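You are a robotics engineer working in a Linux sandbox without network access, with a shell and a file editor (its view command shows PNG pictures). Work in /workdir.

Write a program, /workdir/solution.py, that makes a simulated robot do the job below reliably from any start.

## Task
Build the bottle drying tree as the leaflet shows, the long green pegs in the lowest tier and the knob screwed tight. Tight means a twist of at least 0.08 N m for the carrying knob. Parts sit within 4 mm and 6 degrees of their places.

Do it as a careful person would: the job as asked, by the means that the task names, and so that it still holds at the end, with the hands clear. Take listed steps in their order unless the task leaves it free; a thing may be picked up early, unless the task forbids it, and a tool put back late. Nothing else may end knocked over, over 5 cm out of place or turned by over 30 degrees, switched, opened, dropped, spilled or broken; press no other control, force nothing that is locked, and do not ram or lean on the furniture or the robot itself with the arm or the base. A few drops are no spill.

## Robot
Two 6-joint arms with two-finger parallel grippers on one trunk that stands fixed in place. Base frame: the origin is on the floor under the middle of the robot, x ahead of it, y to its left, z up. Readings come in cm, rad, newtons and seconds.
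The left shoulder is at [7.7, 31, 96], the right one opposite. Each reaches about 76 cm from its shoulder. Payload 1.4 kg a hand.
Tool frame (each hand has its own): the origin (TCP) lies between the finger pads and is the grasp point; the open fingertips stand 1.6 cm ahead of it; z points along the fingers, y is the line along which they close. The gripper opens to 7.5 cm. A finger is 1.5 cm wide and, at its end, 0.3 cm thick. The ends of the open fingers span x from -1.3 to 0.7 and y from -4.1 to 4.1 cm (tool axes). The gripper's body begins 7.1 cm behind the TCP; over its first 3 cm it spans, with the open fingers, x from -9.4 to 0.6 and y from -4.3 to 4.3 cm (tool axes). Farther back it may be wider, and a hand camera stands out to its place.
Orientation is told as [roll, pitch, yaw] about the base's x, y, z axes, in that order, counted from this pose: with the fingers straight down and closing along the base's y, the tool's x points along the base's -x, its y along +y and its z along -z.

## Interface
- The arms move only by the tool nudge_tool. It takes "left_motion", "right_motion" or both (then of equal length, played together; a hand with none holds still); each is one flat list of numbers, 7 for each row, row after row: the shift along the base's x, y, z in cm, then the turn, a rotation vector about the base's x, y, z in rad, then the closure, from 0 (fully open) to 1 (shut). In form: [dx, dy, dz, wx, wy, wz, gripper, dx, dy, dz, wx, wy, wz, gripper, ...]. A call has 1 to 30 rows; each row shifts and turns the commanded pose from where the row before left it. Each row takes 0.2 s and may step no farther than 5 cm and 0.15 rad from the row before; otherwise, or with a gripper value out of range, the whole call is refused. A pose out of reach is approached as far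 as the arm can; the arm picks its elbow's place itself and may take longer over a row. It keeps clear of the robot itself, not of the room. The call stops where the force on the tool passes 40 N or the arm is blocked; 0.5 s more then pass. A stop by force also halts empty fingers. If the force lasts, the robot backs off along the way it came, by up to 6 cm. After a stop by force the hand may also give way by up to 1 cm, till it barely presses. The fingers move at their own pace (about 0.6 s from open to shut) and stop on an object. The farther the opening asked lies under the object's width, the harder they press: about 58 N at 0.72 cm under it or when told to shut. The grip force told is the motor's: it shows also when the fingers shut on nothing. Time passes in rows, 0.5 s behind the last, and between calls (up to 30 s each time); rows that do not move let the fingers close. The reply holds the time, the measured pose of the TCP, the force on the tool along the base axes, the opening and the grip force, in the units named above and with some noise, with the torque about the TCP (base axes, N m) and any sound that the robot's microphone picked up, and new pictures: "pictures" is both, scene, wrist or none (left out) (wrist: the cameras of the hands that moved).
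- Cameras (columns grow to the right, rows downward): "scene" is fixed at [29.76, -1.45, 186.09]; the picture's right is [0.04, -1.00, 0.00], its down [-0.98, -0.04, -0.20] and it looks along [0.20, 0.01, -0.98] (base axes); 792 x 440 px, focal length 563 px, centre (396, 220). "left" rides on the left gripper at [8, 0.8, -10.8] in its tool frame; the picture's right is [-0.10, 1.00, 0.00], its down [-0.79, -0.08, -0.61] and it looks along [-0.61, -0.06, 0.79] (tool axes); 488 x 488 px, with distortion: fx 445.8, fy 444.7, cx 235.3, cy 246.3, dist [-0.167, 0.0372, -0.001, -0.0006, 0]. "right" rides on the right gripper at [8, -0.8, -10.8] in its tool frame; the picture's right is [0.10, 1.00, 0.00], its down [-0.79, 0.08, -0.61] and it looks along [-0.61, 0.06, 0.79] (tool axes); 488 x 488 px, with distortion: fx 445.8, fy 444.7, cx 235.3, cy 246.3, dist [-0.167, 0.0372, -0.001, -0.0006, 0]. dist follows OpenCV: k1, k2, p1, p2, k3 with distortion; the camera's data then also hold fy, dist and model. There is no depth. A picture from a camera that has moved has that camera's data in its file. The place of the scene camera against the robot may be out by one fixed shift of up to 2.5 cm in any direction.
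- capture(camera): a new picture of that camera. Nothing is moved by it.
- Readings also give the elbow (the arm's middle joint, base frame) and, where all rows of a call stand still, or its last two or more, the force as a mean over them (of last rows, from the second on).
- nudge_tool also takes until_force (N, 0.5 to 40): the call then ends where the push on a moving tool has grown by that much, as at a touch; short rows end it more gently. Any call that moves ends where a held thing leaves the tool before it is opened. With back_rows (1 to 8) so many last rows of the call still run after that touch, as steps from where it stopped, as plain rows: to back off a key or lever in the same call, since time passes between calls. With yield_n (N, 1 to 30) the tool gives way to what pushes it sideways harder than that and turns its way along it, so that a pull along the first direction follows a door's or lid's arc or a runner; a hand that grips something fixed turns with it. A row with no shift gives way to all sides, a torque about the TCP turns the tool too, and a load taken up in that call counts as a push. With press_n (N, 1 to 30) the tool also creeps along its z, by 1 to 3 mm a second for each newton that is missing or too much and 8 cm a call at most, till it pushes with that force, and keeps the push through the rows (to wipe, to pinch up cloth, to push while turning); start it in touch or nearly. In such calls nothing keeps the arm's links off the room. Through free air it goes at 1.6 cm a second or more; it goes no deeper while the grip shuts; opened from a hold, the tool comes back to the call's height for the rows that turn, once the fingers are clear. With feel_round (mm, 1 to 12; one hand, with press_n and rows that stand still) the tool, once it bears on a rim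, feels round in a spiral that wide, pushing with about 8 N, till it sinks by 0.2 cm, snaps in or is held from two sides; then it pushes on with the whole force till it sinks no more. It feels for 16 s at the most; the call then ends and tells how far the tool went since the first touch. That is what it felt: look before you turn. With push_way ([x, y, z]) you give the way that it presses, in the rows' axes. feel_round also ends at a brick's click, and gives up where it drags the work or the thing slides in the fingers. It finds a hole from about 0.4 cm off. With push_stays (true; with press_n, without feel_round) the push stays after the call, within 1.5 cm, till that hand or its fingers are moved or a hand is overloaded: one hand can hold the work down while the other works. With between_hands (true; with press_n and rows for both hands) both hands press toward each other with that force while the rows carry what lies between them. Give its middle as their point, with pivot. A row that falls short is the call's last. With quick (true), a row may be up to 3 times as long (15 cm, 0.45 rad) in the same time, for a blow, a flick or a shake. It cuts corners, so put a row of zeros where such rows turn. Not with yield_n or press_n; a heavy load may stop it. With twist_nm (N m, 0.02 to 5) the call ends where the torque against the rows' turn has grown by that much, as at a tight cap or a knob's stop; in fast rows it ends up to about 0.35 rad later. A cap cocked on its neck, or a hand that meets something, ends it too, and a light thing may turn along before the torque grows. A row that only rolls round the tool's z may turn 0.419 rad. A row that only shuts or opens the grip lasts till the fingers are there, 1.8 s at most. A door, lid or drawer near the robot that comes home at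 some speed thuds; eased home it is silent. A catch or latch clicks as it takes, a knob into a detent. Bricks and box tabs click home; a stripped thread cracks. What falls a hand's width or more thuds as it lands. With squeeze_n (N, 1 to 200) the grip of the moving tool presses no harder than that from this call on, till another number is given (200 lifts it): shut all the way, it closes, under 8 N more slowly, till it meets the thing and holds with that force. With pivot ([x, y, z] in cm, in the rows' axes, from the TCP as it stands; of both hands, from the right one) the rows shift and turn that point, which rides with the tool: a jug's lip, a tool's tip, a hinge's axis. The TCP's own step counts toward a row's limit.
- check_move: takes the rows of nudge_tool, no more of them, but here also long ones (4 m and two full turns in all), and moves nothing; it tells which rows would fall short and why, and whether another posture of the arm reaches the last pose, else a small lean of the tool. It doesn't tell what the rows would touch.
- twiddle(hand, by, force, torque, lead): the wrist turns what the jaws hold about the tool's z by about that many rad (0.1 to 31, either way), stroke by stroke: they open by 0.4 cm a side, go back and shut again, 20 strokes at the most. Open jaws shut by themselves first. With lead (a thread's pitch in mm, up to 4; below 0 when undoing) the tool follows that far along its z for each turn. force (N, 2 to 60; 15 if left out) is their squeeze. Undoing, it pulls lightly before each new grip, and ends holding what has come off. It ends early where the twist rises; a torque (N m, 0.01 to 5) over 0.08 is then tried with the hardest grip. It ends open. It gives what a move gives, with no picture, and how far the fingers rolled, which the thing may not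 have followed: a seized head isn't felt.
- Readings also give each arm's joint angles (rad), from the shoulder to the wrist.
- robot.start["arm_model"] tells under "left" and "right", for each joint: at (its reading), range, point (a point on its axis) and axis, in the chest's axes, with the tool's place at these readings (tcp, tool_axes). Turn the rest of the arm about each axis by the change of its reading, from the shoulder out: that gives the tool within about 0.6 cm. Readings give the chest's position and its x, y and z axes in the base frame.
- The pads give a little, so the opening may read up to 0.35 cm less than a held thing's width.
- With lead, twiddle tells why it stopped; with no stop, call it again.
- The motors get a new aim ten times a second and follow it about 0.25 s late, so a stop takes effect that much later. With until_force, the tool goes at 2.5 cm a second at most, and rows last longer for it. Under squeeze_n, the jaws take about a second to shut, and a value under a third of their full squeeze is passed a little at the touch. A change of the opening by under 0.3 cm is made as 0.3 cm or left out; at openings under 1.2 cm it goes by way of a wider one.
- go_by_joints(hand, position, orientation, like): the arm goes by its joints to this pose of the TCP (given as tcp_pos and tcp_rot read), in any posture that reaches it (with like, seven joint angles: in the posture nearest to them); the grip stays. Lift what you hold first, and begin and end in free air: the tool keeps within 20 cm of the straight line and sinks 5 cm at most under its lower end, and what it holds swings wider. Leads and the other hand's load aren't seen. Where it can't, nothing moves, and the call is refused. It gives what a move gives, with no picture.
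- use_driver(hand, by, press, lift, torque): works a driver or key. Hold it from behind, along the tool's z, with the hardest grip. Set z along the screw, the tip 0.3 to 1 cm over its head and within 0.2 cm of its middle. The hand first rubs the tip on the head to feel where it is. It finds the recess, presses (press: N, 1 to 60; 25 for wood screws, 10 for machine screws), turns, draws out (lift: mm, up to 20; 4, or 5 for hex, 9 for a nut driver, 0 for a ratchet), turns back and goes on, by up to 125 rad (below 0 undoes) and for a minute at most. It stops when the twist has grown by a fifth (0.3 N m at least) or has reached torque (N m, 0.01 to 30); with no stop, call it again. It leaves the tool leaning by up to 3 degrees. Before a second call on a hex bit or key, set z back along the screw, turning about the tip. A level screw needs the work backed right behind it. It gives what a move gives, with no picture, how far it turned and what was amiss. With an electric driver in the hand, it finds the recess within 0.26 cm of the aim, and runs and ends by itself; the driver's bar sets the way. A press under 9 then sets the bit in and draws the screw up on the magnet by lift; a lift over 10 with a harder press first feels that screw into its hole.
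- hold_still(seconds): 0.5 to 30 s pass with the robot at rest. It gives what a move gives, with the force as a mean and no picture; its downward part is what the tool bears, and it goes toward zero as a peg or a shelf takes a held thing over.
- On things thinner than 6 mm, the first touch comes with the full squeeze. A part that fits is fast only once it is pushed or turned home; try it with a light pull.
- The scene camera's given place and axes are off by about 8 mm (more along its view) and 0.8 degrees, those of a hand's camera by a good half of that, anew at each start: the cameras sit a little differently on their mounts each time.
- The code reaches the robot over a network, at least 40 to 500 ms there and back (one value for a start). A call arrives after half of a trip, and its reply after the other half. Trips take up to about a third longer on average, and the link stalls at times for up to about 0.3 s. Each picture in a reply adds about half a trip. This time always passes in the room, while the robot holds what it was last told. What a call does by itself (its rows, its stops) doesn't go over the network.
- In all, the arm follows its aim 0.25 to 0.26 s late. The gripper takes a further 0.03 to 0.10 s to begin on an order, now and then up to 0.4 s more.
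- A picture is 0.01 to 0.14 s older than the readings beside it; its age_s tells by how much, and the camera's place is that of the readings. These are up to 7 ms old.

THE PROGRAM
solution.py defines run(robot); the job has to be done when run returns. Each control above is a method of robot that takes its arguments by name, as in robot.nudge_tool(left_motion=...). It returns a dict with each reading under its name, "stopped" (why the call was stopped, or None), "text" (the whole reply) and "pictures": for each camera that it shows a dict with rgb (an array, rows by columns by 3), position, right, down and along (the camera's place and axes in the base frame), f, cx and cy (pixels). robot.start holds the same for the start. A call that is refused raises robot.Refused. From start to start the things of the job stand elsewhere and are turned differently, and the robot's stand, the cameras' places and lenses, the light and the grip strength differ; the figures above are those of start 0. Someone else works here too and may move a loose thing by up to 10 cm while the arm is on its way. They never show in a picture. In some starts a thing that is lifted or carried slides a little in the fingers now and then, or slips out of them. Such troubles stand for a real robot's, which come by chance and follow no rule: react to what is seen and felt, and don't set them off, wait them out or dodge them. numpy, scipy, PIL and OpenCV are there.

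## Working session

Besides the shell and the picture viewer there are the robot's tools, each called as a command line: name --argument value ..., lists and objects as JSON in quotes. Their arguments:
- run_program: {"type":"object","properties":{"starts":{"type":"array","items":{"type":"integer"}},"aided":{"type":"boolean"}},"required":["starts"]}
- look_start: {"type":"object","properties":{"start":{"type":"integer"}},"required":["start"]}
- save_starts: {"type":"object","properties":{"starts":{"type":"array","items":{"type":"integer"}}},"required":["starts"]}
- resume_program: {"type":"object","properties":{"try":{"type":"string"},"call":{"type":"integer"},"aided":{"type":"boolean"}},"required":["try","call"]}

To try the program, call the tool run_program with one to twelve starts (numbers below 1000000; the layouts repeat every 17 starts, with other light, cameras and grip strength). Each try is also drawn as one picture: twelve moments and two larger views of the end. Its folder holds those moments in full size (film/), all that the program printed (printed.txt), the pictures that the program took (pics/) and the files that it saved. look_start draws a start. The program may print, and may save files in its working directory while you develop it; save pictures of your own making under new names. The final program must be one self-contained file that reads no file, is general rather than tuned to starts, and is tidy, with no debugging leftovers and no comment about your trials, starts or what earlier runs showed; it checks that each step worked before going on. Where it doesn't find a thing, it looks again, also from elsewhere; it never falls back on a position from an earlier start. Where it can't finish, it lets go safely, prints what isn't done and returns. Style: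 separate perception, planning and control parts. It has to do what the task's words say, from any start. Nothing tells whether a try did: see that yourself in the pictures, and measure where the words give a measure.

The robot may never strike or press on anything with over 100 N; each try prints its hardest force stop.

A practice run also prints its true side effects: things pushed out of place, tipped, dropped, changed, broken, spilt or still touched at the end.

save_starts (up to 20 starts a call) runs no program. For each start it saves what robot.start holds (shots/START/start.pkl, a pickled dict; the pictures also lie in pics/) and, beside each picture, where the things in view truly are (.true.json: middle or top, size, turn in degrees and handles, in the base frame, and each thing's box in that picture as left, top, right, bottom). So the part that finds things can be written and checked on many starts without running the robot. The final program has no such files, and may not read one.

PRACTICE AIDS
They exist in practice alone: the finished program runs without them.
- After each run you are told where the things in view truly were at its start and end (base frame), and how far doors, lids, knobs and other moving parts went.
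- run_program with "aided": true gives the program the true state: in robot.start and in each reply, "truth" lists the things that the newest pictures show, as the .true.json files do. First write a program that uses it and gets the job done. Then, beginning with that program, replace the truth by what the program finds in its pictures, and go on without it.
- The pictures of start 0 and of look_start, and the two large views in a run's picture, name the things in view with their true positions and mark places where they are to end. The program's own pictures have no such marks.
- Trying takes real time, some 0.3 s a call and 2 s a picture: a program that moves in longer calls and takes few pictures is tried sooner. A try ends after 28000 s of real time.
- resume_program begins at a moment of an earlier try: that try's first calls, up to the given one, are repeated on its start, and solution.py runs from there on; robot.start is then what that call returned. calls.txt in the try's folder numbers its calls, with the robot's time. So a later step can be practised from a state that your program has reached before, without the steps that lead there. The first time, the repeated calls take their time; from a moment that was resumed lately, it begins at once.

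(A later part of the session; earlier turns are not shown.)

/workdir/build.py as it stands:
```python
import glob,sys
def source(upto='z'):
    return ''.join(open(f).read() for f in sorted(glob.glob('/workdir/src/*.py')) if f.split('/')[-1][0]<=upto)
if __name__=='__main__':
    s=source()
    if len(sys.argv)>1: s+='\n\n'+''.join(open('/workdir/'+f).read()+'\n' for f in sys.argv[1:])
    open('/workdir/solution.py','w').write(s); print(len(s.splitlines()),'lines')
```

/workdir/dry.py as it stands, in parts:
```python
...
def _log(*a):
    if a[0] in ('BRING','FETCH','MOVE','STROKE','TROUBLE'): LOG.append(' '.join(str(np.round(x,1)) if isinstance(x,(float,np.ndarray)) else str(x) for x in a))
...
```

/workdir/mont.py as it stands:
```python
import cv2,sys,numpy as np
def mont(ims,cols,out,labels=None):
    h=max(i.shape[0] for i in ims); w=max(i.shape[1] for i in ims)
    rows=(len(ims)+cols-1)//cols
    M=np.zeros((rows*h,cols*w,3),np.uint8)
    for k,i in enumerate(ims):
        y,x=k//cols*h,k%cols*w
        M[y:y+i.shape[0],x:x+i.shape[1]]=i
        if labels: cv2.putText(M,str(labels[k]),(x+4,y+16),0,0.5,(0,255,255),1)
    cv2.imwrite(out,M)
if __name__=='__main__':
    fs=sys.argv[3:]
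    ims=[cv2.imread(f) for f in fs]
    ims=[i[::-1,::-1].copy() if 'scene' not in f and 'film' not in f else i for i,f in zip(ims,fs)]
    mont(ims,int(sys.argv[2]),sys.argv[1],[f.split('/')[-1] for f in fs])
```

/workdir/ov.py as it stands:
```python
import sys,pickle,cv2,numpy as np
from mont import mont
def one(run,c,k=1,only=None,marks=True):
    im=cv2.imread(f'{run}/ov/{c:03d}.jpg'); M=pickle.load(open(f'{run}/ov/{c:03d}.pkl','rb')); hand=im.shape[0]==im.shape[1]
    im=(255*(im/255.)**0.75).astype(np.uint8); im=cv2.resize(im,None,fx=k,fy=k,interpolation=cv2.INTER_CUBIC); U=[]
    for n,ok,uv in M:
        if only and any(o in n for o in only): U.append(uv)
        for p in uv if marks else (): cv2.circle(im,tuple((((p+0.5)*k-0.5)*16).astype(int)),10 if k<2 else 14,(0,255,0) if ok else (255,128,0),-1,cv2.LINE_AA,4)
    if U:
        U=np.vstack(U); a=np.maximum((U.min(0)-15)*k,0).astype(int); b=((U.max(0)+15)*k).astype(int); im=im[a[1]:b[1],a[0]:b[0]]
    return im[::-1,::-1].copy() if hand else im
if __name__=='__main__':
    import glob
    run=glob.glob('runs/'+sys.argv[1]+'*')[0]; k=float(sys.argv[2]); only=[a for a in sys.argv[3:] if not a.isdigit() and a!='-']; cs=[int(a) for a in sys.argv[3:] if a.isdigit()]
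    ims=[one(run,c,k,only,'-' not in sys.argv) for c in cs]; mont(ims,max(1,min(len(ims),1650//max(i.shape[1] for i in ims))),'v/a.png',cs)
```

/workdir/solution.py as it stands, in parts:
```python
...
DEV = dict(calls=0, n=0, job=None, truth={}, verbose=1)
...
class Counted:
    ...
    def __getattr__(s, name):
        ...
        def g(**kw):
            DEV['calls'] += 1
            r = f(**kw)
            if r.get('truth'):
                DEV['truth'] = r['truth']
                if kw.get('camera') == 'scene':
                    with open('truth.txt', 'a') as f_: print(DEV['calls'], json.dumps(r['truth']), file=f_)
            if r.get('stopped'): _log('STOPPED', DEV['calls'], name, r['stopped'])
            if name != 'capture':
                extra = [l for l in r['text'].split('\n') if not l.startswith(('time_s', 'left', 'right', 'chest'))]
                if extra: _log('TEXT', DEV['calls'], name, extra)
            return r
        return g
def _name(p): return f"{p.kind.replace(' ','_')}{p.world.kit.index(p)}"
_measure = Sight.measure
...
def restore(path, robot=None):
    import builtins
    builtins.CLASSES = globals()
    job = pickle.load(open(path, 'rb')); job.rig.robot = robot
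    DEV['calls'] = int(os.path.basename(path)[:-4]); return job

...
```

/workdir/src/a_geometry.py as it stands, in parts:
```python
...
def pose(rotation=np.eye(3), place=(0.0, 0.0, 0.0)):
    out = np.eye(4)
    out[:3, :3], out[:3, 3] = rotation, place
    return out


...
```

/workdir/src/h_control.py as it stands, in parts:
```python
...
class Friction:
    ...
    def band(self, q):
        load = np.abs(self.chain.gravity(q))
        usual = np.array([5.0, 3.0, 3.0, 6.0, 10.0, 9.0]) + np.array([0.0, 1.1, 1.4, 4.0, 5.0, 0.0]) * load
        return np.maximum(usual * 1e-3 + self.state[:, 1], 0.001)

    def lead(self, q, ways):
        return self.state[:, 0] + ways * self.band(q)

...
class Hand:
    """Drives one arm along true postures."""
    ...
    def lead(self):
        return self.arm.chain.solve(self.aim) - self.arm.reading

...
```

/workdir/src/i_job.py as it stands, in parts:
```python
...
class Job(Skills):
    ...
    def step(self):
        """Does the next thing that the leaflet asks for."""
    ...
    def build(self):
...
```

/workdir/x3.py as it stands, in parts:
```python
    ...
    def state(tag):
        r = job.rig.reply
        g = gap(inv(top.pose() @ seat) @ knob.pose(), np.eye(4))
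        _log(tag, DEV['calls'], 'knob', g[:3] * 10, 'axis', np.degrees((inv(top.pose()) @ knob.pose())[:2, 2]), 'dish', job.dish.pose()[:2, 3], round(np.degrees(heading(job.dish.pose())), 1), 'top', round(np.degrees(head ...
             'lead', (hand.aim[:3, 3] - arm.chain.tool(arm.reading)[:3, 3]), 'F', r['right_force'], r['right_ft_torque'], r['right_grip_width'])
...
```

View /workdir/v/b.png

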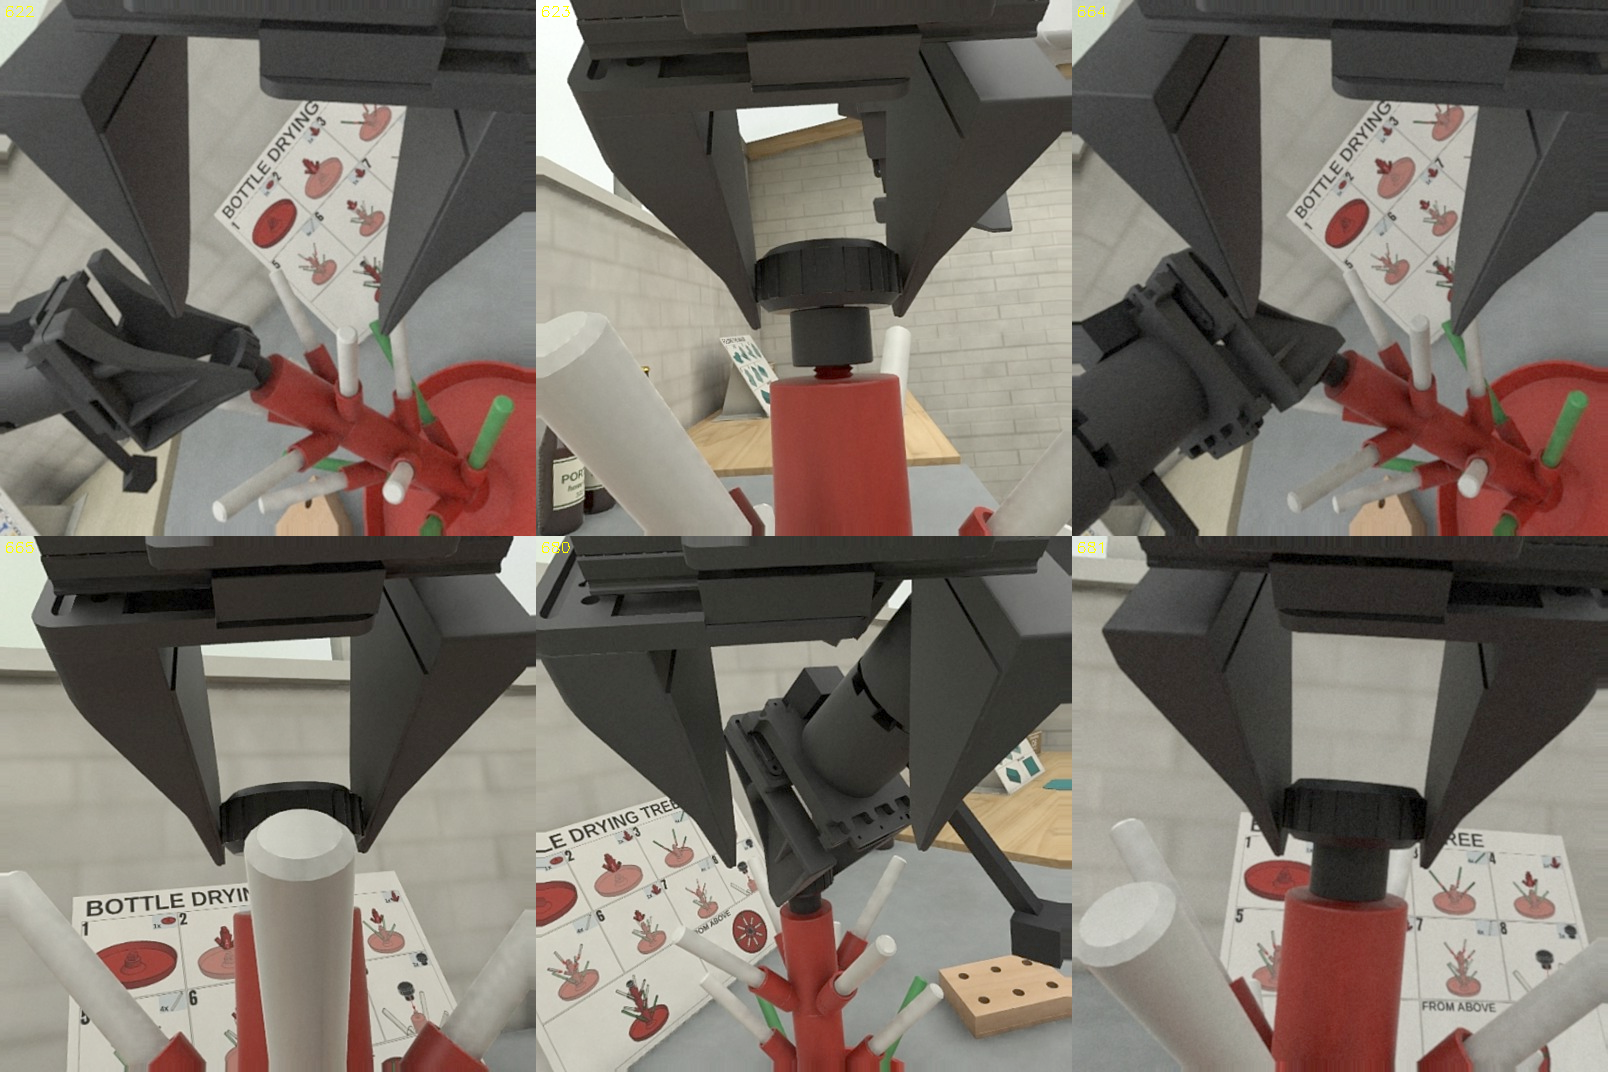

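View /workdir/v/a.png

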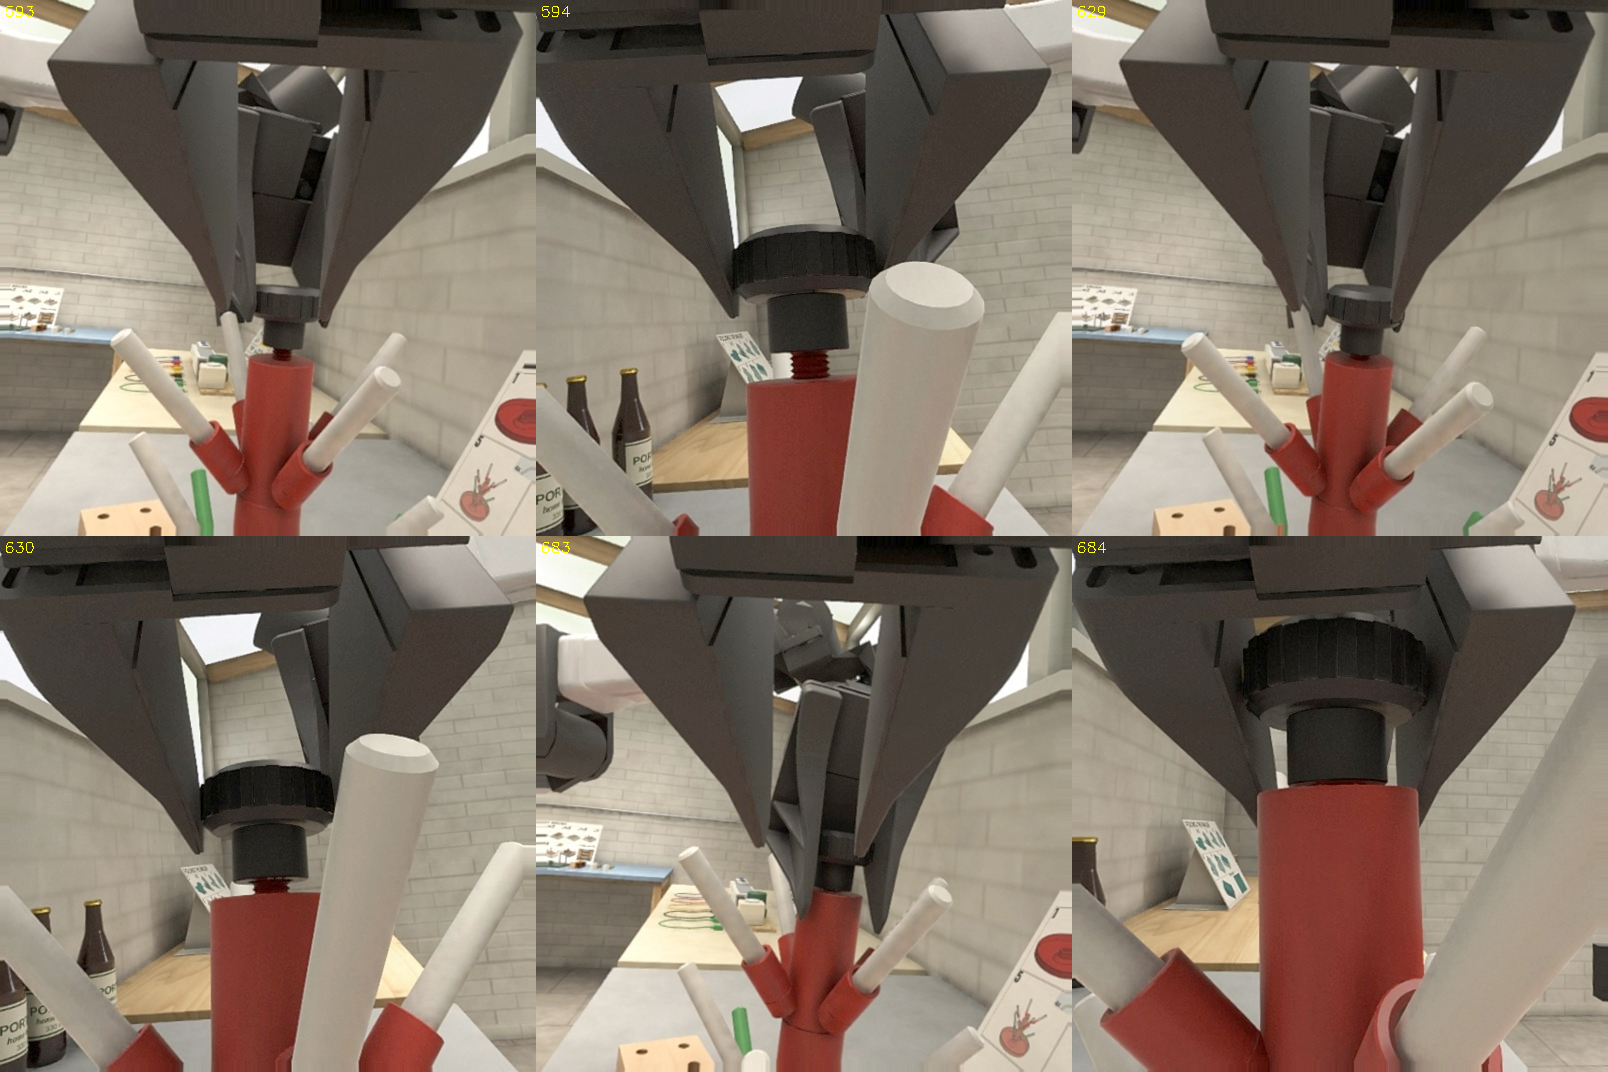

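```bash
cd /workdir && R=$(ls -d runs/015_start21*); grep -n 'c6[5-9]' $R/log.txt | cut -c1-150 | tail -60; sed -n '668,690p' $R/calls.txt | cut -c1-260; python3 ov.py 015_start21 0.75 671 672 677 678 683 684 689 690
```

```text
92:   c67 dish0        ok  sh0.61 q0.80 t1.00 s0.4 mm[-0.1 -0.  -0. ] deg[-0.  -0.  -0.1]
93:   c67 tier16       ok  sh0.64 q0.82 t1.00 s1.7 mm[-0.1 -0.3  0.8] deg[-0.1  0.   0.1]
740:   c653 top_tier17   ok  sh0.66 q0.54 t1.00 s0.1 mm[-0.1  0.   0.2] deg[-0.1  0.3  0.1]
741:   c653 knob18       ok  sh0.53 q0.92 t0.76 s1.4 mm[-0.4 -0.5 -0.1] deg[ 0.2 -0.   0. ]
742:   c654 top_tier17   BAD sh0.46 q0.43 t1.00 s4.5 mm[ 1.1  2.3 -0.9] deg[-0.   0.1  0.3]
743:   c654 knob18       ok  sh0.80 q0.84 t1.00 s0.3 mm[ 0.  -0.2 -0.3] deg[-0.1  0.1 -0.2]
745:   c659 top_tier17   ok  sh0.64 q0.54 t1.00 s0.9 mm[-2.  -0.2  1.1] deg[ 0.1 -1.1 -0. ]
746:   c659 knob18       ok  sh0.49 q0.83 t0.67 s3.5 mm[-0.8 -0.5  0.1] deg[ 0.2 -0.   0.3]
747:   c660 top_tier17   BAD sh0.50 q0.44 t1.00 s3.9 mm[0.4 2.3 1.5] deg[-0.2 -0.5  0.3]
748:   c660 knob18       ok  sh0.80 q0.79 t1.00 s2.7 mm[-0.5 -0.6 -0.5] deg[-0.1  0.2 -0.7]
750:   c665 top_tier17   ok  sh0.63 q0.51 t1.00 s1.5 mm[-2.1 -0.4 -0.4] deg[ 0.2 -2.2 -0.2]
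751:   c665 knob18       ok  sh0.47 q0.72 t0.80 s4.6 mm[-0.5 -0.4 -0.8] deg[-0.5 -0.1  0.3]
752:   c666 top_tier17   BAD sh0.51 q0.36 t1.00 s4.1 mm[0.2 2.6 1. ] deg[-0.2  0.1  0.3]
753:   c666 knob18       ok  sh0.78 q0.70 t1.00 s3.4 mm[-0.5 -0.3  1.4] deg[ 0.3  0.  -0.4]
755:   c671 top_tier17   ok  sh0.61 q0.53 t1.00 s1.0 mm[-0.9 -0.3  2.7] deg[ 0.  -0.3  0. ]
756:   c671 knob18       ok  sh0.44 q0.85 t0.72 s4.6 mm[-0.8 -0.5 -0.4] deg[0.3 0.  0.4]
757:   c672 top_tier17   BAD sh0.52 q0.41 t1.00 s3.5 mm[-0.1  2.1  1.2] deg[-0.2 -0.   0.1]
758:   c672 knob18       ok  sh0.78 q0.65 t1.00 s1.9 mm[-0.3 -0.5 -0.1] deg[-0.   0.2 -0.6]
760:   c677 top_tier17   ok  sh0.51 q0.50 t1.00 s20.5 mm[ 2.5 -0.6 13.4] deg[-0.  -0.1 -0. ]
761:   c677 knob18       ok  sh0.36 q0.65 t0.67 s6.4 mm[-0.5  1.4 -0.8] deg[ 0.3 -0.   0. ]
762:   c678 top_tier17   BAD sh0.56 q0.31 t1.00 s9.8 mm[-0.4 -2.  -2.8] deg[ 0.   1.3 -0.3]
763:   c678 knob18       BAD sh0.31 q0.36 t1.00 s2.2 mm[ 0.7 -1.4 -0.4] deg[ 0.1  0.1 -0.3]
765:   c683 top_tier17   ok  sh0.57 q0.49 t1.00 s1.4 mm[-1.9 -0.5  2.3] deg[-0.1  0.7  0.1]
766:   c683 knob18       ok  sh0.38 q0.50 t0.68 s2.7 mm[-0.8  0.3 -0.2] deg[ 0.2 -0.   0.1]
767:   c684 top_tier17   BAD sh0.46 q0.35 t0.90 s19.2 mm[-5.  -2.3 -0.2] deg[ 0.2  0.4 -0.9]
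768:   c684 knob18       BAD sh0.41 q0.37 t0.92 s17.3 mm[-3.  -3.8  2.2] deg[-0.1 -0.1 -1. ]
770:   c689 top_tier17   BAD sh0.46 q0.44 t1.00 s0.7 mm[2.3 0.1 0.1] deg[-0.1  1.1  0.1]
771:   c689 knob18       ok  sh0.38 q0.62 t0.67 s0.6 mm[ 0.1  0.2 -1.3] deg[0.1 1.1 0.3]
772:   c690 top_tier17   BAD sh0.55 q0.39 t1.00 s18.7 mm[-5.5 -0.5  1. ] deg[-0.2  2.7 -0.6]
773:   c690 knob18       BAD sh0.23 q0.25 t1.00 s8.1 mm[-2.6 -1.6  4.3] deg[ 0.3 -0.7 -0.3]
775:   c695 top_tier17   ok  sh0.45 q0.48 t1.00 s0.4 mm[1.8 0.1 0.5] deg[-0.   0.3  0. ]
776:   c695 knob18       ok  sh0.38 q0.59 t0.67 s0.4 mm[-0.1  0.1 -0.3] deg[ 0.2 -0.   0.2]
777:   c696 top_tier17   BAD sh0.55 q0.30 t1.00 s22.5 mm[-5.5 -1.5  1.9] deg[ 0.  -0.2 -0.8]
778:   c696 knob18       ok  sh0.21 q0.69 t1.00 s14.2 mm[-3.  -3.2  1.1] deg[ 0.2 -0.  -1.1]
668 1667.9 s nudge_tool
669 1670.5 s nudge_tool
670 1675.5 s nudge_tool
671 1675.7 s capture
672 1676.3 s capture
673 1678.0 s nudge_tool
674 1679.2 s nudge_tool
675 1681.9 s nudge_tool
676 1682.8 s nudge_tool
677 1683.0 s capture
678 1683.7 s capture
679 1685.5 s nudge_tool
680 1686.6 s nudge_tool
681 1689.3 s nudge_tool
682 1690.3 s nudge_tool
683 1690.5 s capture
684 1691.2 s capture
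685 1693.1 s nudge_tool
686 1694.0 s nudge_tool
687 1696.9 s nudge_tool
688 1697.8 s nudge_tool
689 1698.1 s capture
690 1698.7 s capture
```

View /workdir/v/a.png

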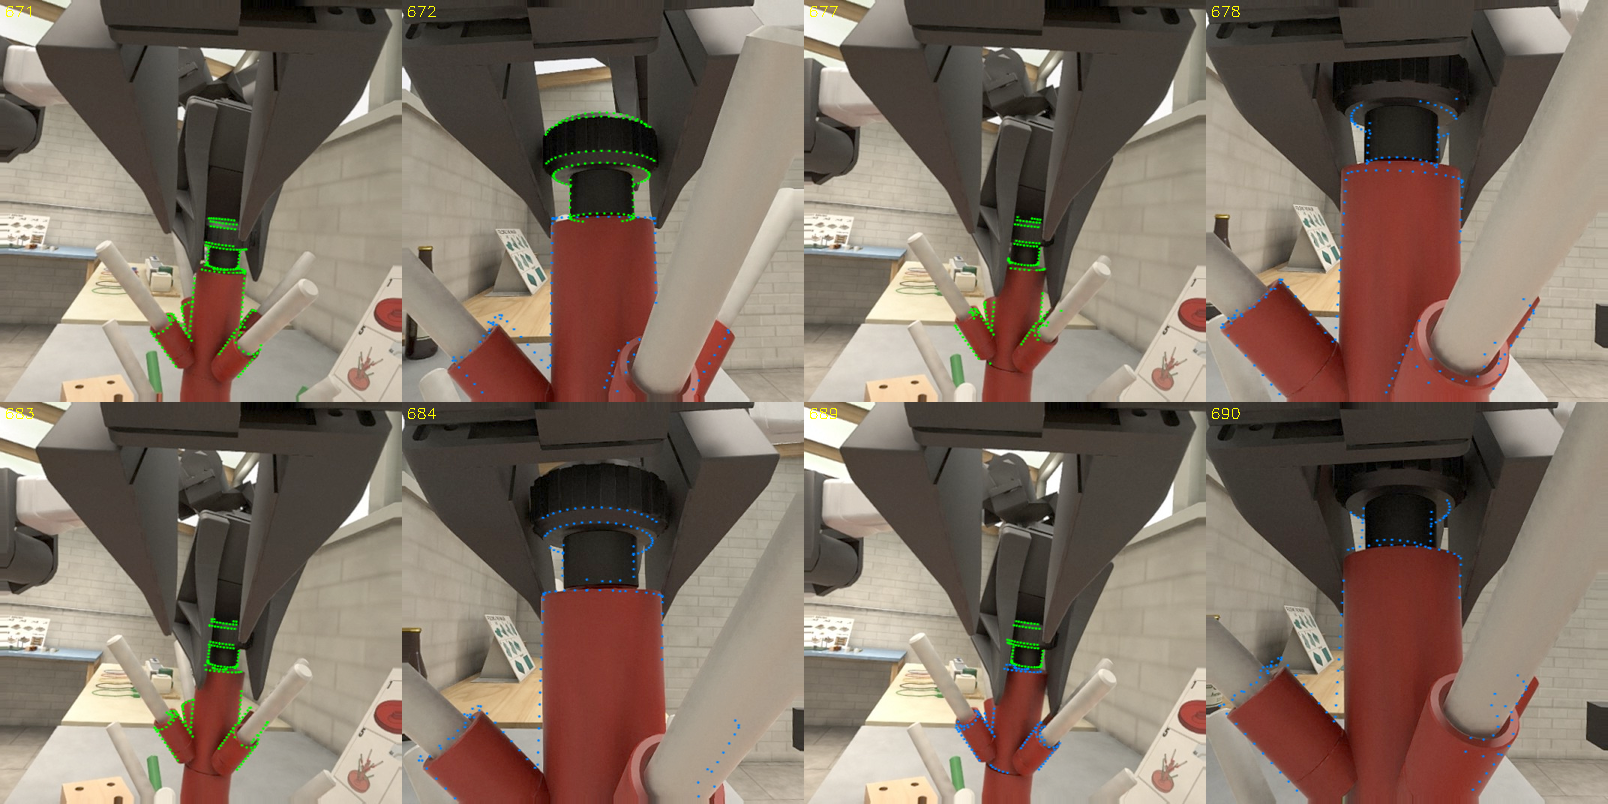

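```bash
cd /workdir && R=$(ls -d runs/015_start21*); ls $R/ck | sort -n | tail -5; grep -n 'TEXT\|STOPPED' $R/log.txt | tail; sed -n '560,672p' $R/calls.txt | awk '{printf "%s:%.1f%s ", $1, $2-p, ($4=="capture"?"c":""); p=$2}'; echo; cat > t23.py <<'E'
import build,sys,glob
exec(build.source('z')); exec(open('hooks.py').read())
R=glob.glob('runs/'+sys.argv[1]+'*')[0]
for c in sys.argv[2:]:
    j=restore(f'{R}/ck/{c}.pkl')
    for h in j.hands:
        print(c,h.side,'q',h.arm.reading,'lead',h.lead()*1e3,'\n  bias',h.friction.state[:,0]*1e3,'band',h.friction.band(h.arm.reading)*1e3, 'tcp',h.arm.pose()[:3,3], 'low',h.arm.chain.low,'high',h.arm.chain.high)
E
python3 t23.py 015_start21 $(ls $R/ck | sort -n | tail -3 | sed 's/.pkl//')
```

```text
503.pkl
529.pkl
558.pkl
699.pkl
706.pkl
560:1398.1 561:6.9 562:2.9 563:0.3c 564:2.5 565:2.4 566:5.3 567:2.6 568:5.0 569:0.2c 570:0.7c 571:1.8 572:4.6 573:2.5 574:5.0 575:0.2c 576:0.8c 577:1.8 578:4.4 579:2.3 580:4.9 581:0.3c 582:0.7c 583:1.8 584:4.6 585:2.5 586:5.0 587:0.2c 588:0.6c 589:1.9 590:4.3 591:2.6 592:4.9 593:0.2c 594:0.7c 595:1.8 596:4.4 597:2.3 598:5.0 599:0.2c 600:0.6c 601:1.8 602:4.3 603:2.4 604:5.0 605:0.2c 606:0.7c 607:1.8 608:4.3 609:2.4 610:4.9 611:0.3c 612:0.6c 613:1.8 614:4.6 615:2.3 616:4.9 617:0.3c 618:0.6c 619:1.9 620:4.3 621:2.3 622:5.0 623:0.3c 624:0.6c 625:1.9 626:4.6 627:2.3 628:5.1 629:0.2c 630:0.7c 631:1.8 632:4.4 633:2.7 634:5.5 635:0.2c 636:0.7c 637:1.8 638:4.6 639:2.6 640:5.4 641:0.3c 642:0.6c 643:1.9 644:4.6 645:2.6 646:4.9 647:0.2c 648:0.7c 649:1.8 650:4.6 651:2.5 652:4.9 653:0.3c 654:0.6c 655:1.9 656:4.5 657:2.3 658:5.0 659:0.2c 660:0.6c 661:1.9 662:4.5 663:2.4 664:4.9 665:0.2c 666:0.7c 667:1.9 668:4.5 669:2.6 670:5.0 671:0.2c 672:0.6c 
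558 left q [-0.7  -0.    1.51  1.31  1.58  0.03] lead [-12.63  -8.5   -2.01   8.87   7.44   2.92] 
  bias [-4.41 -4.78  2.23 -6.98 -3.25 -3.25] band [ 7.2   3.56  1.   14.48 10.55  6.41] tcp [ 27.11  49.21 105.8 ] low [-2.58 -1.54  0.03 -1.54  0.03 -2.06] high [3.02 2.06 3.05 1.54 3.11 2.06]
558 right q [-0.69  0.01  1.49  1.17  1.6  -0.01] lead [  3.45   5.12 -12.05   8.82   9.    15.23] 
  bias [ 6.05 -3.83 -6.41 -0.1   1.11  7.41] band [ 4.36 11.43  7.97  9.11  6.69  7.93] tcp [ 30.13 -49.64 105.17] low [-2.58 -1.54  0.03 -1.54  0.03 -2.06] high [3.02 2.06 3.05 1.54 3.11 2.06]
699 left q [ 0.43  1.1   0.31  1.38  0.66 -0.91] lead [ 400.64 -393.17  667.89 -483.38 1877.09 1815.92] 
  bias [ 28.8   41.48 -41.24  36.42  67.2   79.49] band [12.24 21.1   7.27 28.98 27.78 29.86] tcp [48.74 -2.29 98.05] low [-2.58 -1.54  0.03 -1.54  0.03 -2.06] high [3.02 2.06 3.05 1.54 3.11 2.06]
699 right q [ 0.18  0.12  1.65  0.65  0.75 -0.86] lead [  6.09   5.38  -0.43 -13.94  -6.91   9.05] 
  bias [ 5.56 -1.03 -2.14 -5.78 -1.35  9.36] band [ 4.12 13.84 10.72 12.83  9.34  6.96] tcp [ 44.45 -13.73 103.76] low [-2.58 -1.54  0.03 -1.54  0.03 -2.06] high [3.02 2.06 3.05 1.54 3.11 2.06]
706 left q [ 0.48  1.13  0.3   1.24  0.68 -0.78] lead [-1175.55 -1070.72  1174.82   155.54   990.27   922.17] 
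  bias [ 19.38  33.29 -33.83  40.77  63.85  76.14] band [20.8  25.93 12.8  30.68 34.56 36.77] tcp [49.11 -5.69 97.48] low [-2.58 -1.54  0.03 -1.54  0.03 -2.06] high [3.02 2.06 3.05 1.54 3.11 2.06]
706 right q [-0.69  0.01  1.49  1.17  1.59 -0.02] lead [  1.98 -22.4   -1.39   7.32   7.41  19.97] 
  bias [ 5.73 -6.07  3.63 -5.35 -0.86 11.28] band [ 4.03 15.24  7.2  12.22  8.14  7.93] tcp [ 30.35 -49.66 105.37] low [-2.58 -1.54  0.03 -1.54  0.03 -2.06] high [3.02 2.06 3.05 1.54 3.11 2.06]
```

```bash
cd /workdir && python3 - <<'E'
import re
s=open('hooks.py').read()
s=s.replace("""if not l.startswith(('time_s', 'left', 'right', 'chest'))]""","""if l.split(':')[0].replace('left_','').replace('right_','') not in ('time_s','tcp_pos','tcp_rot','force','ft_torque','grip_width','grip_force','joint angles','elbow','chest position','chest axes')]""")
s=s.replace("def _name(p):","""_play = Hand.play
def play(self, aims, **o):
    _play(self, aims, **o)
    if DEV['verbose'] > 1:
        r = self.rig.reply
        _log(f"   P{DEV['calls']} {self.side} q{self.arm.reading} lead{np.round(self.lead()*1e3)} bias{np.round(self.friction.state[:,0]*1e3)} F{r[self.side+'_force']} T{r[self.side+'_ft_torque']} w{self.arm.opening}")
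Hand.play = play
def _name(p):""")
open('hooks.py','w').write(s)
E
cat > x3.py <<'E'
def run(robot):
    job = restore('/workdir/runs/015_start21/ck/558.pkl', Counted(robot))
    job.rig.reply = robot.start
    DEV['verbose'] = 2
    try:
        job.step()
    except Trouble as t:
        _log('TROUBLE', t)
E
ls -d runs/015*; python3 build.py hooks.py x3.py; cat x2.py
```

```text
runs/015_start17
runs/015_start21
runs/015_start23
runs/015_start27
2152 lines
def run(robot):
    job = Job(Counted(robot))
    job.build(); report(job); print('tight', job.tight)
```

resume_program --try "015_start21" --call 558 --aided true

```text
start 21: the program ran to its end; ended at 1750 s after 156 calls; force stops 0; side effects: bt tier2 is still touched; bt knob is still touched; picture: runs/016_start21/film.png
truly, at the start (base frame, cm): drip dish middle [44.1, 0.5, 76.7], turned -174.0 degrees; tree tier middle [56.7, 24.9, 78.7], turned 0.0 degrees; long bottle peg middle [46.2, -27.8, 81.3], turned -89.0 degrees; long bottle peg middle [46.1, -23.2, 81.3], turned -89.0 degrees; long bottle peg middle [43.3, 31.6, 81.3], turned -73.0 degrees; long bottle peg middle [44.6, 27.3, 81.3], turned -73.0 degrees; tree tier middle [61.4, 47.1, 78.7], turned 108.0 degrees; short bottle peg middle [41.4, -27.9, 79.5], turned -89.0 degrees; short bottle peg middle [41.3, -23.3, 79.5], turned -89.0 degrees; short bottle peg middle [41.2, -18.7, 79.5], turned -89.0 degrees; short bottle peg middle [46.0, -18.6, 79.5], turned -89.0 degrees; top tier middle [59.9, -31.9, 78.4], turned -172.0 degrees; short bottle peg middle [41.4, 21.4, 79.5], turned -73.0 degrees; short bottle peg middle [40.0, 25.8, 79.5], turned -73.0 degrees; short bottle peg middle [38.7, 30.2, 79.5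], turned -73.0 degrees; short bottle peg middle [46.0, 22.9, 79.5], turned -73.0 degrees
truly, at the end (base frame, cm): drip dish middle [50.1, 0.6, 76.7], turned 107.0 degrees; tree tier middle [50.0, 0.4, 89.8], turned -29.0 degrees; long bottle peg middle [52.0, -6.2, 84.1], turned -113.0 degrees; long bottle peg middle [43.3, -1.4, 84.1], turned 119.0 degrees; long bottle peg middle [48.2, 7.3, 84.1], turned 94.0 degrees; long bottle peg middle [56.9, 2.4, 84.1], turned -96.0 degrees; tree tier middle [50.1, 0.5, 82.3], turned 16.0 degrees; short bottle peg middle [51.7, -5.5, 98.2], turned -112.0 degrees; short bottle peg middle [44.5, -1.4, 98.6], turned 137.0 degrees; short bottle peg middle [48.6, 5.8, 98.8], turned 144.0 degrees; short bottle peg middle [47.1, -4.6, 90.2], turned -126.0 degrees; top tier middle [50.2, 0.2, 97.6], turned 106.0 degrees; short bottle peg middle [52.9, 5.5, 90.4], turned -54.0 degrees; short bottle peg middle [55.1, -2.5, 90.3], turned -141.0 degrees; short bottle peg middle [55.8, 1.8, 98.3], turned 152.0 degrees; short bottle peg middle [45.0, 3.3, 90.3], turned -144.0 degrees
```

```bash
cd /workdir && R=runs/016_start21; grep '   P\|TEXT\|SCREW\|TROUBLE' $R/log.txt | grep -v 'right q' | cut -c1-200 | awk 'NR<14 || NR>95' | head -60; grep TEXT $R/log.txt | head -5 | cut -c1-400
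```

```text
TEXT 560 nudge_tool ['left_mean force: [1.75, 1.35, 1.19]', 'right_mean force: [-0.8, 0.96, -1.27]', "left joints allow a turn about the tool's z of: [2.094, -2.094]"]
   P560 left q[-0.7  -0.01  1.52  1.31  1.58  0.03] lead[-14.  -2.  -9.   8.   5.  -0.] bias[-4. -5.  2. -7. -3. -3.] F[1.6, 1.0, 0.7] T[-0.03, -0.06, -0.02] w5.94
TEXT 561 nudge_tool ["left joints allow a turn about the tool's z of: [2.793, -1.396]"]
TEXT 562 nudge_tool ["left joints allow a turn about the tool's z of: [3.142, -1.047]"]
   P562 left q[0.93 0.59 0.89 1.14 2.52 0.98] lead[  1. -18.  43. -33.  11.  -1.] bias[-4. -5.  2. -7. -3. -3.] F[0.2, 2.2, -1.6] T[0.0, 0.04, -0.04] w5.94
TEXT 564 nudge_tool ["left joints allow a turn about the tool's z of: [2.967, -1.222]"]
   P564 left q[0.82 0.59 1.01 0.9  2.46 0.84] lead[ -5.  -7.  24. -21. -11. -10.] bias[ -5. -11.   9. -13.  -2.  -5.] F[-0.4, -1.3, 1.1] T[0.07, 0.01, 0.06] w5.94
TEXT 565 nudge_tool ["left joints allow a turn about the tool's z of: [2.967, -1.222]"]
   P565 left q[0.78 0.61 1.03 0.83 2.44 0.79] lead[ -5.  -2.  26. -25.  -7. -13.] bias[ -2. -11.  14.  -9.  -0.  -5.] F[-0.9, 0.6, 0.3] T[0.03, 0.01, 0.05] w5.94
TEXT 566 nudge_tool ["right joints allow a turn about the tool's z of: [2.967, -1.047]"]
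TEXT 567 nudge_tool ['left_mean force: [-2.03, 2.01, -0.19]', 'right_mean force: [-0.61, -0.32, 0.31]', "left joints allow a turn about the tool's z of: [0.698, -1.222]"]
   P567 left q[0.78 0.61 1.03 0.83 2.44 0.79] lead[ -4. -10.  29. -26.  -6.  -8.] bias[ -2. -10.  17.  -8.   1.  -6.] F[-2.2, 3.0, -0.3] T[0.0, 0.02, -0.02] w4.32
TEXT 568 nudge_tool ["left joints allow a turn about the tool's z of: [1.222, -2.793]"]
SCREW 6.64 twist 0.0 followed 0.3 0
TEXT 625 nudge_tool ['left_mean force: [-2.67, 0.89, -0.71]', 'right_mean force: [-0.41, 0.01, -0.13]', "left joints allow a turn about the tool's z of: [1.396, -2.793]"]
   P625 left q[ 0.43  0.58  1.13  0.7   0.74 -0.64] lead[-13.  12.  -3.   6. -11. -24.] bias[ -3. -12.  20. -23.  -4.  -2.] F[-3.1, 1.2, -1.6] T[0.04, 0.06, 0.03] w5.88
TEXT 626 nudge_tool ["left joints allow a turn about the tool's z of: [0.0, -1.222]"]
   P626 left q[0.83 0.65 0.99 0.87 2.46 0.84] lead[ 1. -2.  8.  2.  9.  8.] bias[ -3. -12.  20. -23.  -4.  -2.] F[-0.6, 4.0, -1.1] T[0.0, 0.02, -0.07] w5.88
TEXT 627 nudge_tool ['left_mean force: [-1.47, 2.41, -0.25]', 'right_mean force: [-0.19, 0.02, -0.1]', "left joints allow a turn about the tool's z of: [0.0, -1.222]"]
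   P627 left q[0.83 0.66 0.97 0.89 2.47 0.85] lead[ -0. -11.  28. -15.   4.  -2.] bias[ -3. -10.  14. -17.  -2.  -1.] F[-1.5, 2.5, -0.7] T[0.0, -0.02, -0.01] w4.39
TEXT 628 nudge_tool ["left joints allow a turn about the tool's z of: [1.396, -2.793]"]
   P628 left q[ 0.42  0.56  1.16  0.7   0.75 -0.64] lead[-12.  10.  -2.   6. -20. -22.] bias[ -3. -10.  14. -17.  -2.  -1.] F[-3.1, 1.1, 0.0] T[0.0, 0.06, 0.1] w4.36
SCREW 5.78 twist 0.05 followed -0.2 0
TEXT 631 nudge_tool ['left_mean force: [-0.9, 0.33, 0.11]', 'right_mean force: [-0.47, 0.12, 0.03]', "left joints allow a turn about the tool's z of: [1.396, -2.793]"]
   P631 left q[ 0.42  0.56  1.16  0.7   0.75 -0.64] lead[-12.  10.  -2.   6. -20. -22.] bias[ -3. -10.  14. -17.  -2.  -1.] F[-0.8, -0.1, 0.6] T[0.0, 0.05, 0.02] w5.95
TEXT 632 nudge_tool ["left joints allow a turn about the tool's z of: [0.0, -1.222]"]
   P632 left q[0.83 0.68 0.93 0.91 2.47 0.84] lead[ 0. -3. 16. -2.  8. 12.] bias[ -3. -10.  14. -17.  -2.  -1.] F[-1.9, 3.7, -1.3] T[-0.03, -0.02, -0.04] w5.95
TEXT 633 nudge_tool ['left_mean force: [-0.4, 1.67, 0.12]', 'right_mean force: [-0.09, -0.05, 0.16]', "left joints allow a turn about the tool's z of: [0.0, -1.222]"]
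   P633 left q[0.83 0.68 0.93 0.9  2.47 0.84] lead[-0. -2. 14. -0.  4. 11.] bias[ -4. -10.  15. -17.  -2.   2.] F[0.0, 1.1, -0.6] T[-0.04, 0.03, -0.04] w4.46
TEXT 634 nudge_tool ["left joints allow a turn about the tool's z of: [1.396, -2.793]"]
   P634 left q[ 0.43  0.57  1.14  0.7   0.74 -0.63] lead[-10.  11.  -1.   2.  -4. -21.] bias[ -4. -10.  15. -17.  -2.   2.] F[-3.9, 1.3, -0.1] T[0.02, 0.11, 0.06] w4.43
SCREW 5.41 twist 0.01 followed -0.6 0
TEXT 637 nudge_tool ['left_mean force: [-0.95, 0.28, 0.47]', 'right_mean force: [-0.27, -0.06, -0.04]', "left joints allow a turn about the tool's z of: [1.396, -2.793]"]
   P637 left q[ 0.43  0.57  1.14  0.69  0.74 -0.63] lead[-10.  11.  -2.   5.  -4. -17.] bias[ -4. -10.  15. -17.  -2.   2.] F[-0.7, 0.3, 0.3] T[0.0, 0.1, 0.01] w5.94
TEXT 638 nudge_tool ["left joints allow a turn about the tool's z of: [0.0, -1.222]"]
   P638 left q[0.83 0.67 0.96 0.89 2.47 0.85] lead[ 2. -1.  8.  5. 12. 13.] bias[ -4. -10.  15. -17.  -2.   2.] F[-1.3, 3.9, -0.2] T[-0.04, -0.02, 0.01] w5.93
TEXT 639 nudge_tool ['left_mean force: [-1.14, 2.28, -0.06]', 'right_mean force: [-0.29, -0.09, 0.14]', "left joints allow a turn about the tool's z of: [0.0, -1.222]"]
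   P639 left q[0.83 0.67 0.96 0.9  2.47 0.86] lead[-0. -8. 18. -6.  5.  4.] bias[ -3.  -9.  12. -13.   1.   3.] F[-2.0, 3.0, 0.1] T[-0.04, -0.03, 0.0] w4.37
TEXT 640 nudge_tool ["left joints allow a turn about the tool's z of: [1.396, -2.793]"]
   P640 left q[ 0.43  0.56  1.17  0.68  0.75 -0.64] lead[ -6.  11.  -6.  11. -14. -10.] bias[ -3.  -9.  12. -13.   1.   3.] F[-3.6, 1.2, -0.4] T[-0.02, -0.02, 0.0] w4.34
SCREW 4.93 twist -0.06 followed 0.7 0
TEXT 643 nudge_tool ['left_mean force: [-2.84, 0.86, -1.09]', 'right_mean force: [-0.08, -0.3, 0.03]', "left joints allow a turn about the tool's z of: [1.396, -2.793]"]
   P643 left q[ 0.43  0.56  1.17  0.68  0.75 -0.64] lead[ -6.  10.  -6.  11. -14. -10.] bias[ -3.  -9.  12. -13.   1.   3.] F[-2.8, 0.8, -0.9] T[0.03, 0.02, 0.02] w5.94
TEXT 644 nudge_tool ["left joints allow a turn about the tool's z of: [0.0, -1.222]"]
   P644 left q[0.83 0.66 0.98 0.85 2.46 0.82] lead[  4.  37. -60.  67.  23.  47.] bias[ -3.  -9.  12. -13.   1.   3.] F[-1.7, 2.5, -1.7] T[0.01, 0.0, -0.04] w5.94
TEXT 645 nudge_tool ['left_mean force: [-0.14, 1.45, 0.23]', 'right_mean force: [-0.25, 0.12, 0.02]', "left joints allow a turn about the tool's z of: [0.0, -1.222]"]
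   P645 left q[0.83 0.67 0.97 0.87 2.47 0.83] lead[  3.  29. -43.  48.  18.  41.] bias[-1. -2.  5. -6.  7. 10.] F[0.4, 0.7, -0.3] T[0.02, 0.04, -0.08] w4.32
TEXT 646 nudge_tool ["left joints allow a turn about the tool's z of: [1.396, -2.793]"]
   P646 left q[ 0.44  0.59  1.11  0.72  0.73 -0.64] lead[ -8.   6.  17. -19.  13.   4.] bias[-1. -2.  5. -6.  7. 10.] F[-5.1, 0.5, 0.4] T[0.1, 0.09, 0.05] w4.3
SCREW 5.08 twist 0.0 followed 0.7 0
TEXT 649 nudge_tool ['left_mean force: [-2.97, 0.81, -0.55]', 'right_mean force: [-0.24, 0.22, -0.04]', "left joints allow a turn about the tool's z of: [1.396, -2.793]"]
   P649 left q[ 0.44  0.6   1.11  0.72  0.73 -0.65] lead[ -7.  -2.  19. -19.  14.  11.] bias[-1. -2.  5. -6.  7. 10.] F[-1.6, 0.4, 0.0] T[-0.03, 0.03, 0.07] w5.9
TEXT 650 nudge_tool ["left joints allow a turn about the tool's z of: [0.0, -1.222]"]
   P650 left q[0.83 0.63 1.04 0.85 2.47 0.83] lead[  1.  27. -39.  48.  24.  45.] bias[-1. -2.  5. -6.  7. 10.] F[-1.6, 2.8, -1.2] T[-0.04, 0.0, -0.02] w5.9
TEXT 651 nudge_tool ['left_mean force: [-1.21, 2.54, -0.29]', 'right_mean force: [-0.31, 0.06, -0.2]', "left joints allow a turn about the tool's z of: [0.0, -1.222]"]
   P651 left q[0.83 0.63 1.05 0.84 2.48 0.83] lead[ -0.  25. -45.  48.  17.  44.] bias[-2.  5. -2.  1. 10. 17.] F[-1.7, 3.3, -0.8] T[0.0, -0.03, 0.0] w4.25
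TEXT 652 nudge_tool ["left joints allow a turn about the tool's z of: [1.396, -2.793]"]
   P652 left q[ 0.42  0.57  1.16  0.7   0.74 -0.66] lead[ 0.  2. 17. -3. -3. 22.] bias[-2.  5. -2.  1. 10. 17.] F[-3.9, -0.1, -0.1] T[0.04, -0.05, 0.07] w4.25
SCREW 5.12 twist 0.02 followed -8.9 0
TEXT 655 nudge_tool ['left_mean force: [-1.12, 0.86, 0.02]', 'right_mean force: [-0.21, 0.19, -0.04]', "left joints allow a turn about the tool's z of: [1.396, -2.793]"]
TEXT 560 nudge_tool ['left_mean force: [1.75, 1.35, 1.19]', 'right_mean force: [-0.8, 0.96, -1.27]', "left joints allow a turn about the tool's z of: [2.094, -2.094]"]
TEXT 561 nudge_tool ["left joints allow a turn about the tool's z of: [2.793, -1.396]"]
TEXT 562 nudge_tool ["left joints allow a turn about the tool's z of: [3.142, -1.047]"]
TEXT 564 nudge_tool ["left joints allow a turn about the tool's z of: [2.967, -1.222]"]
TEXT 565 nudge_tool ["left joints allow a turn about the tool's z of: [2.967, -1.222]"]
```

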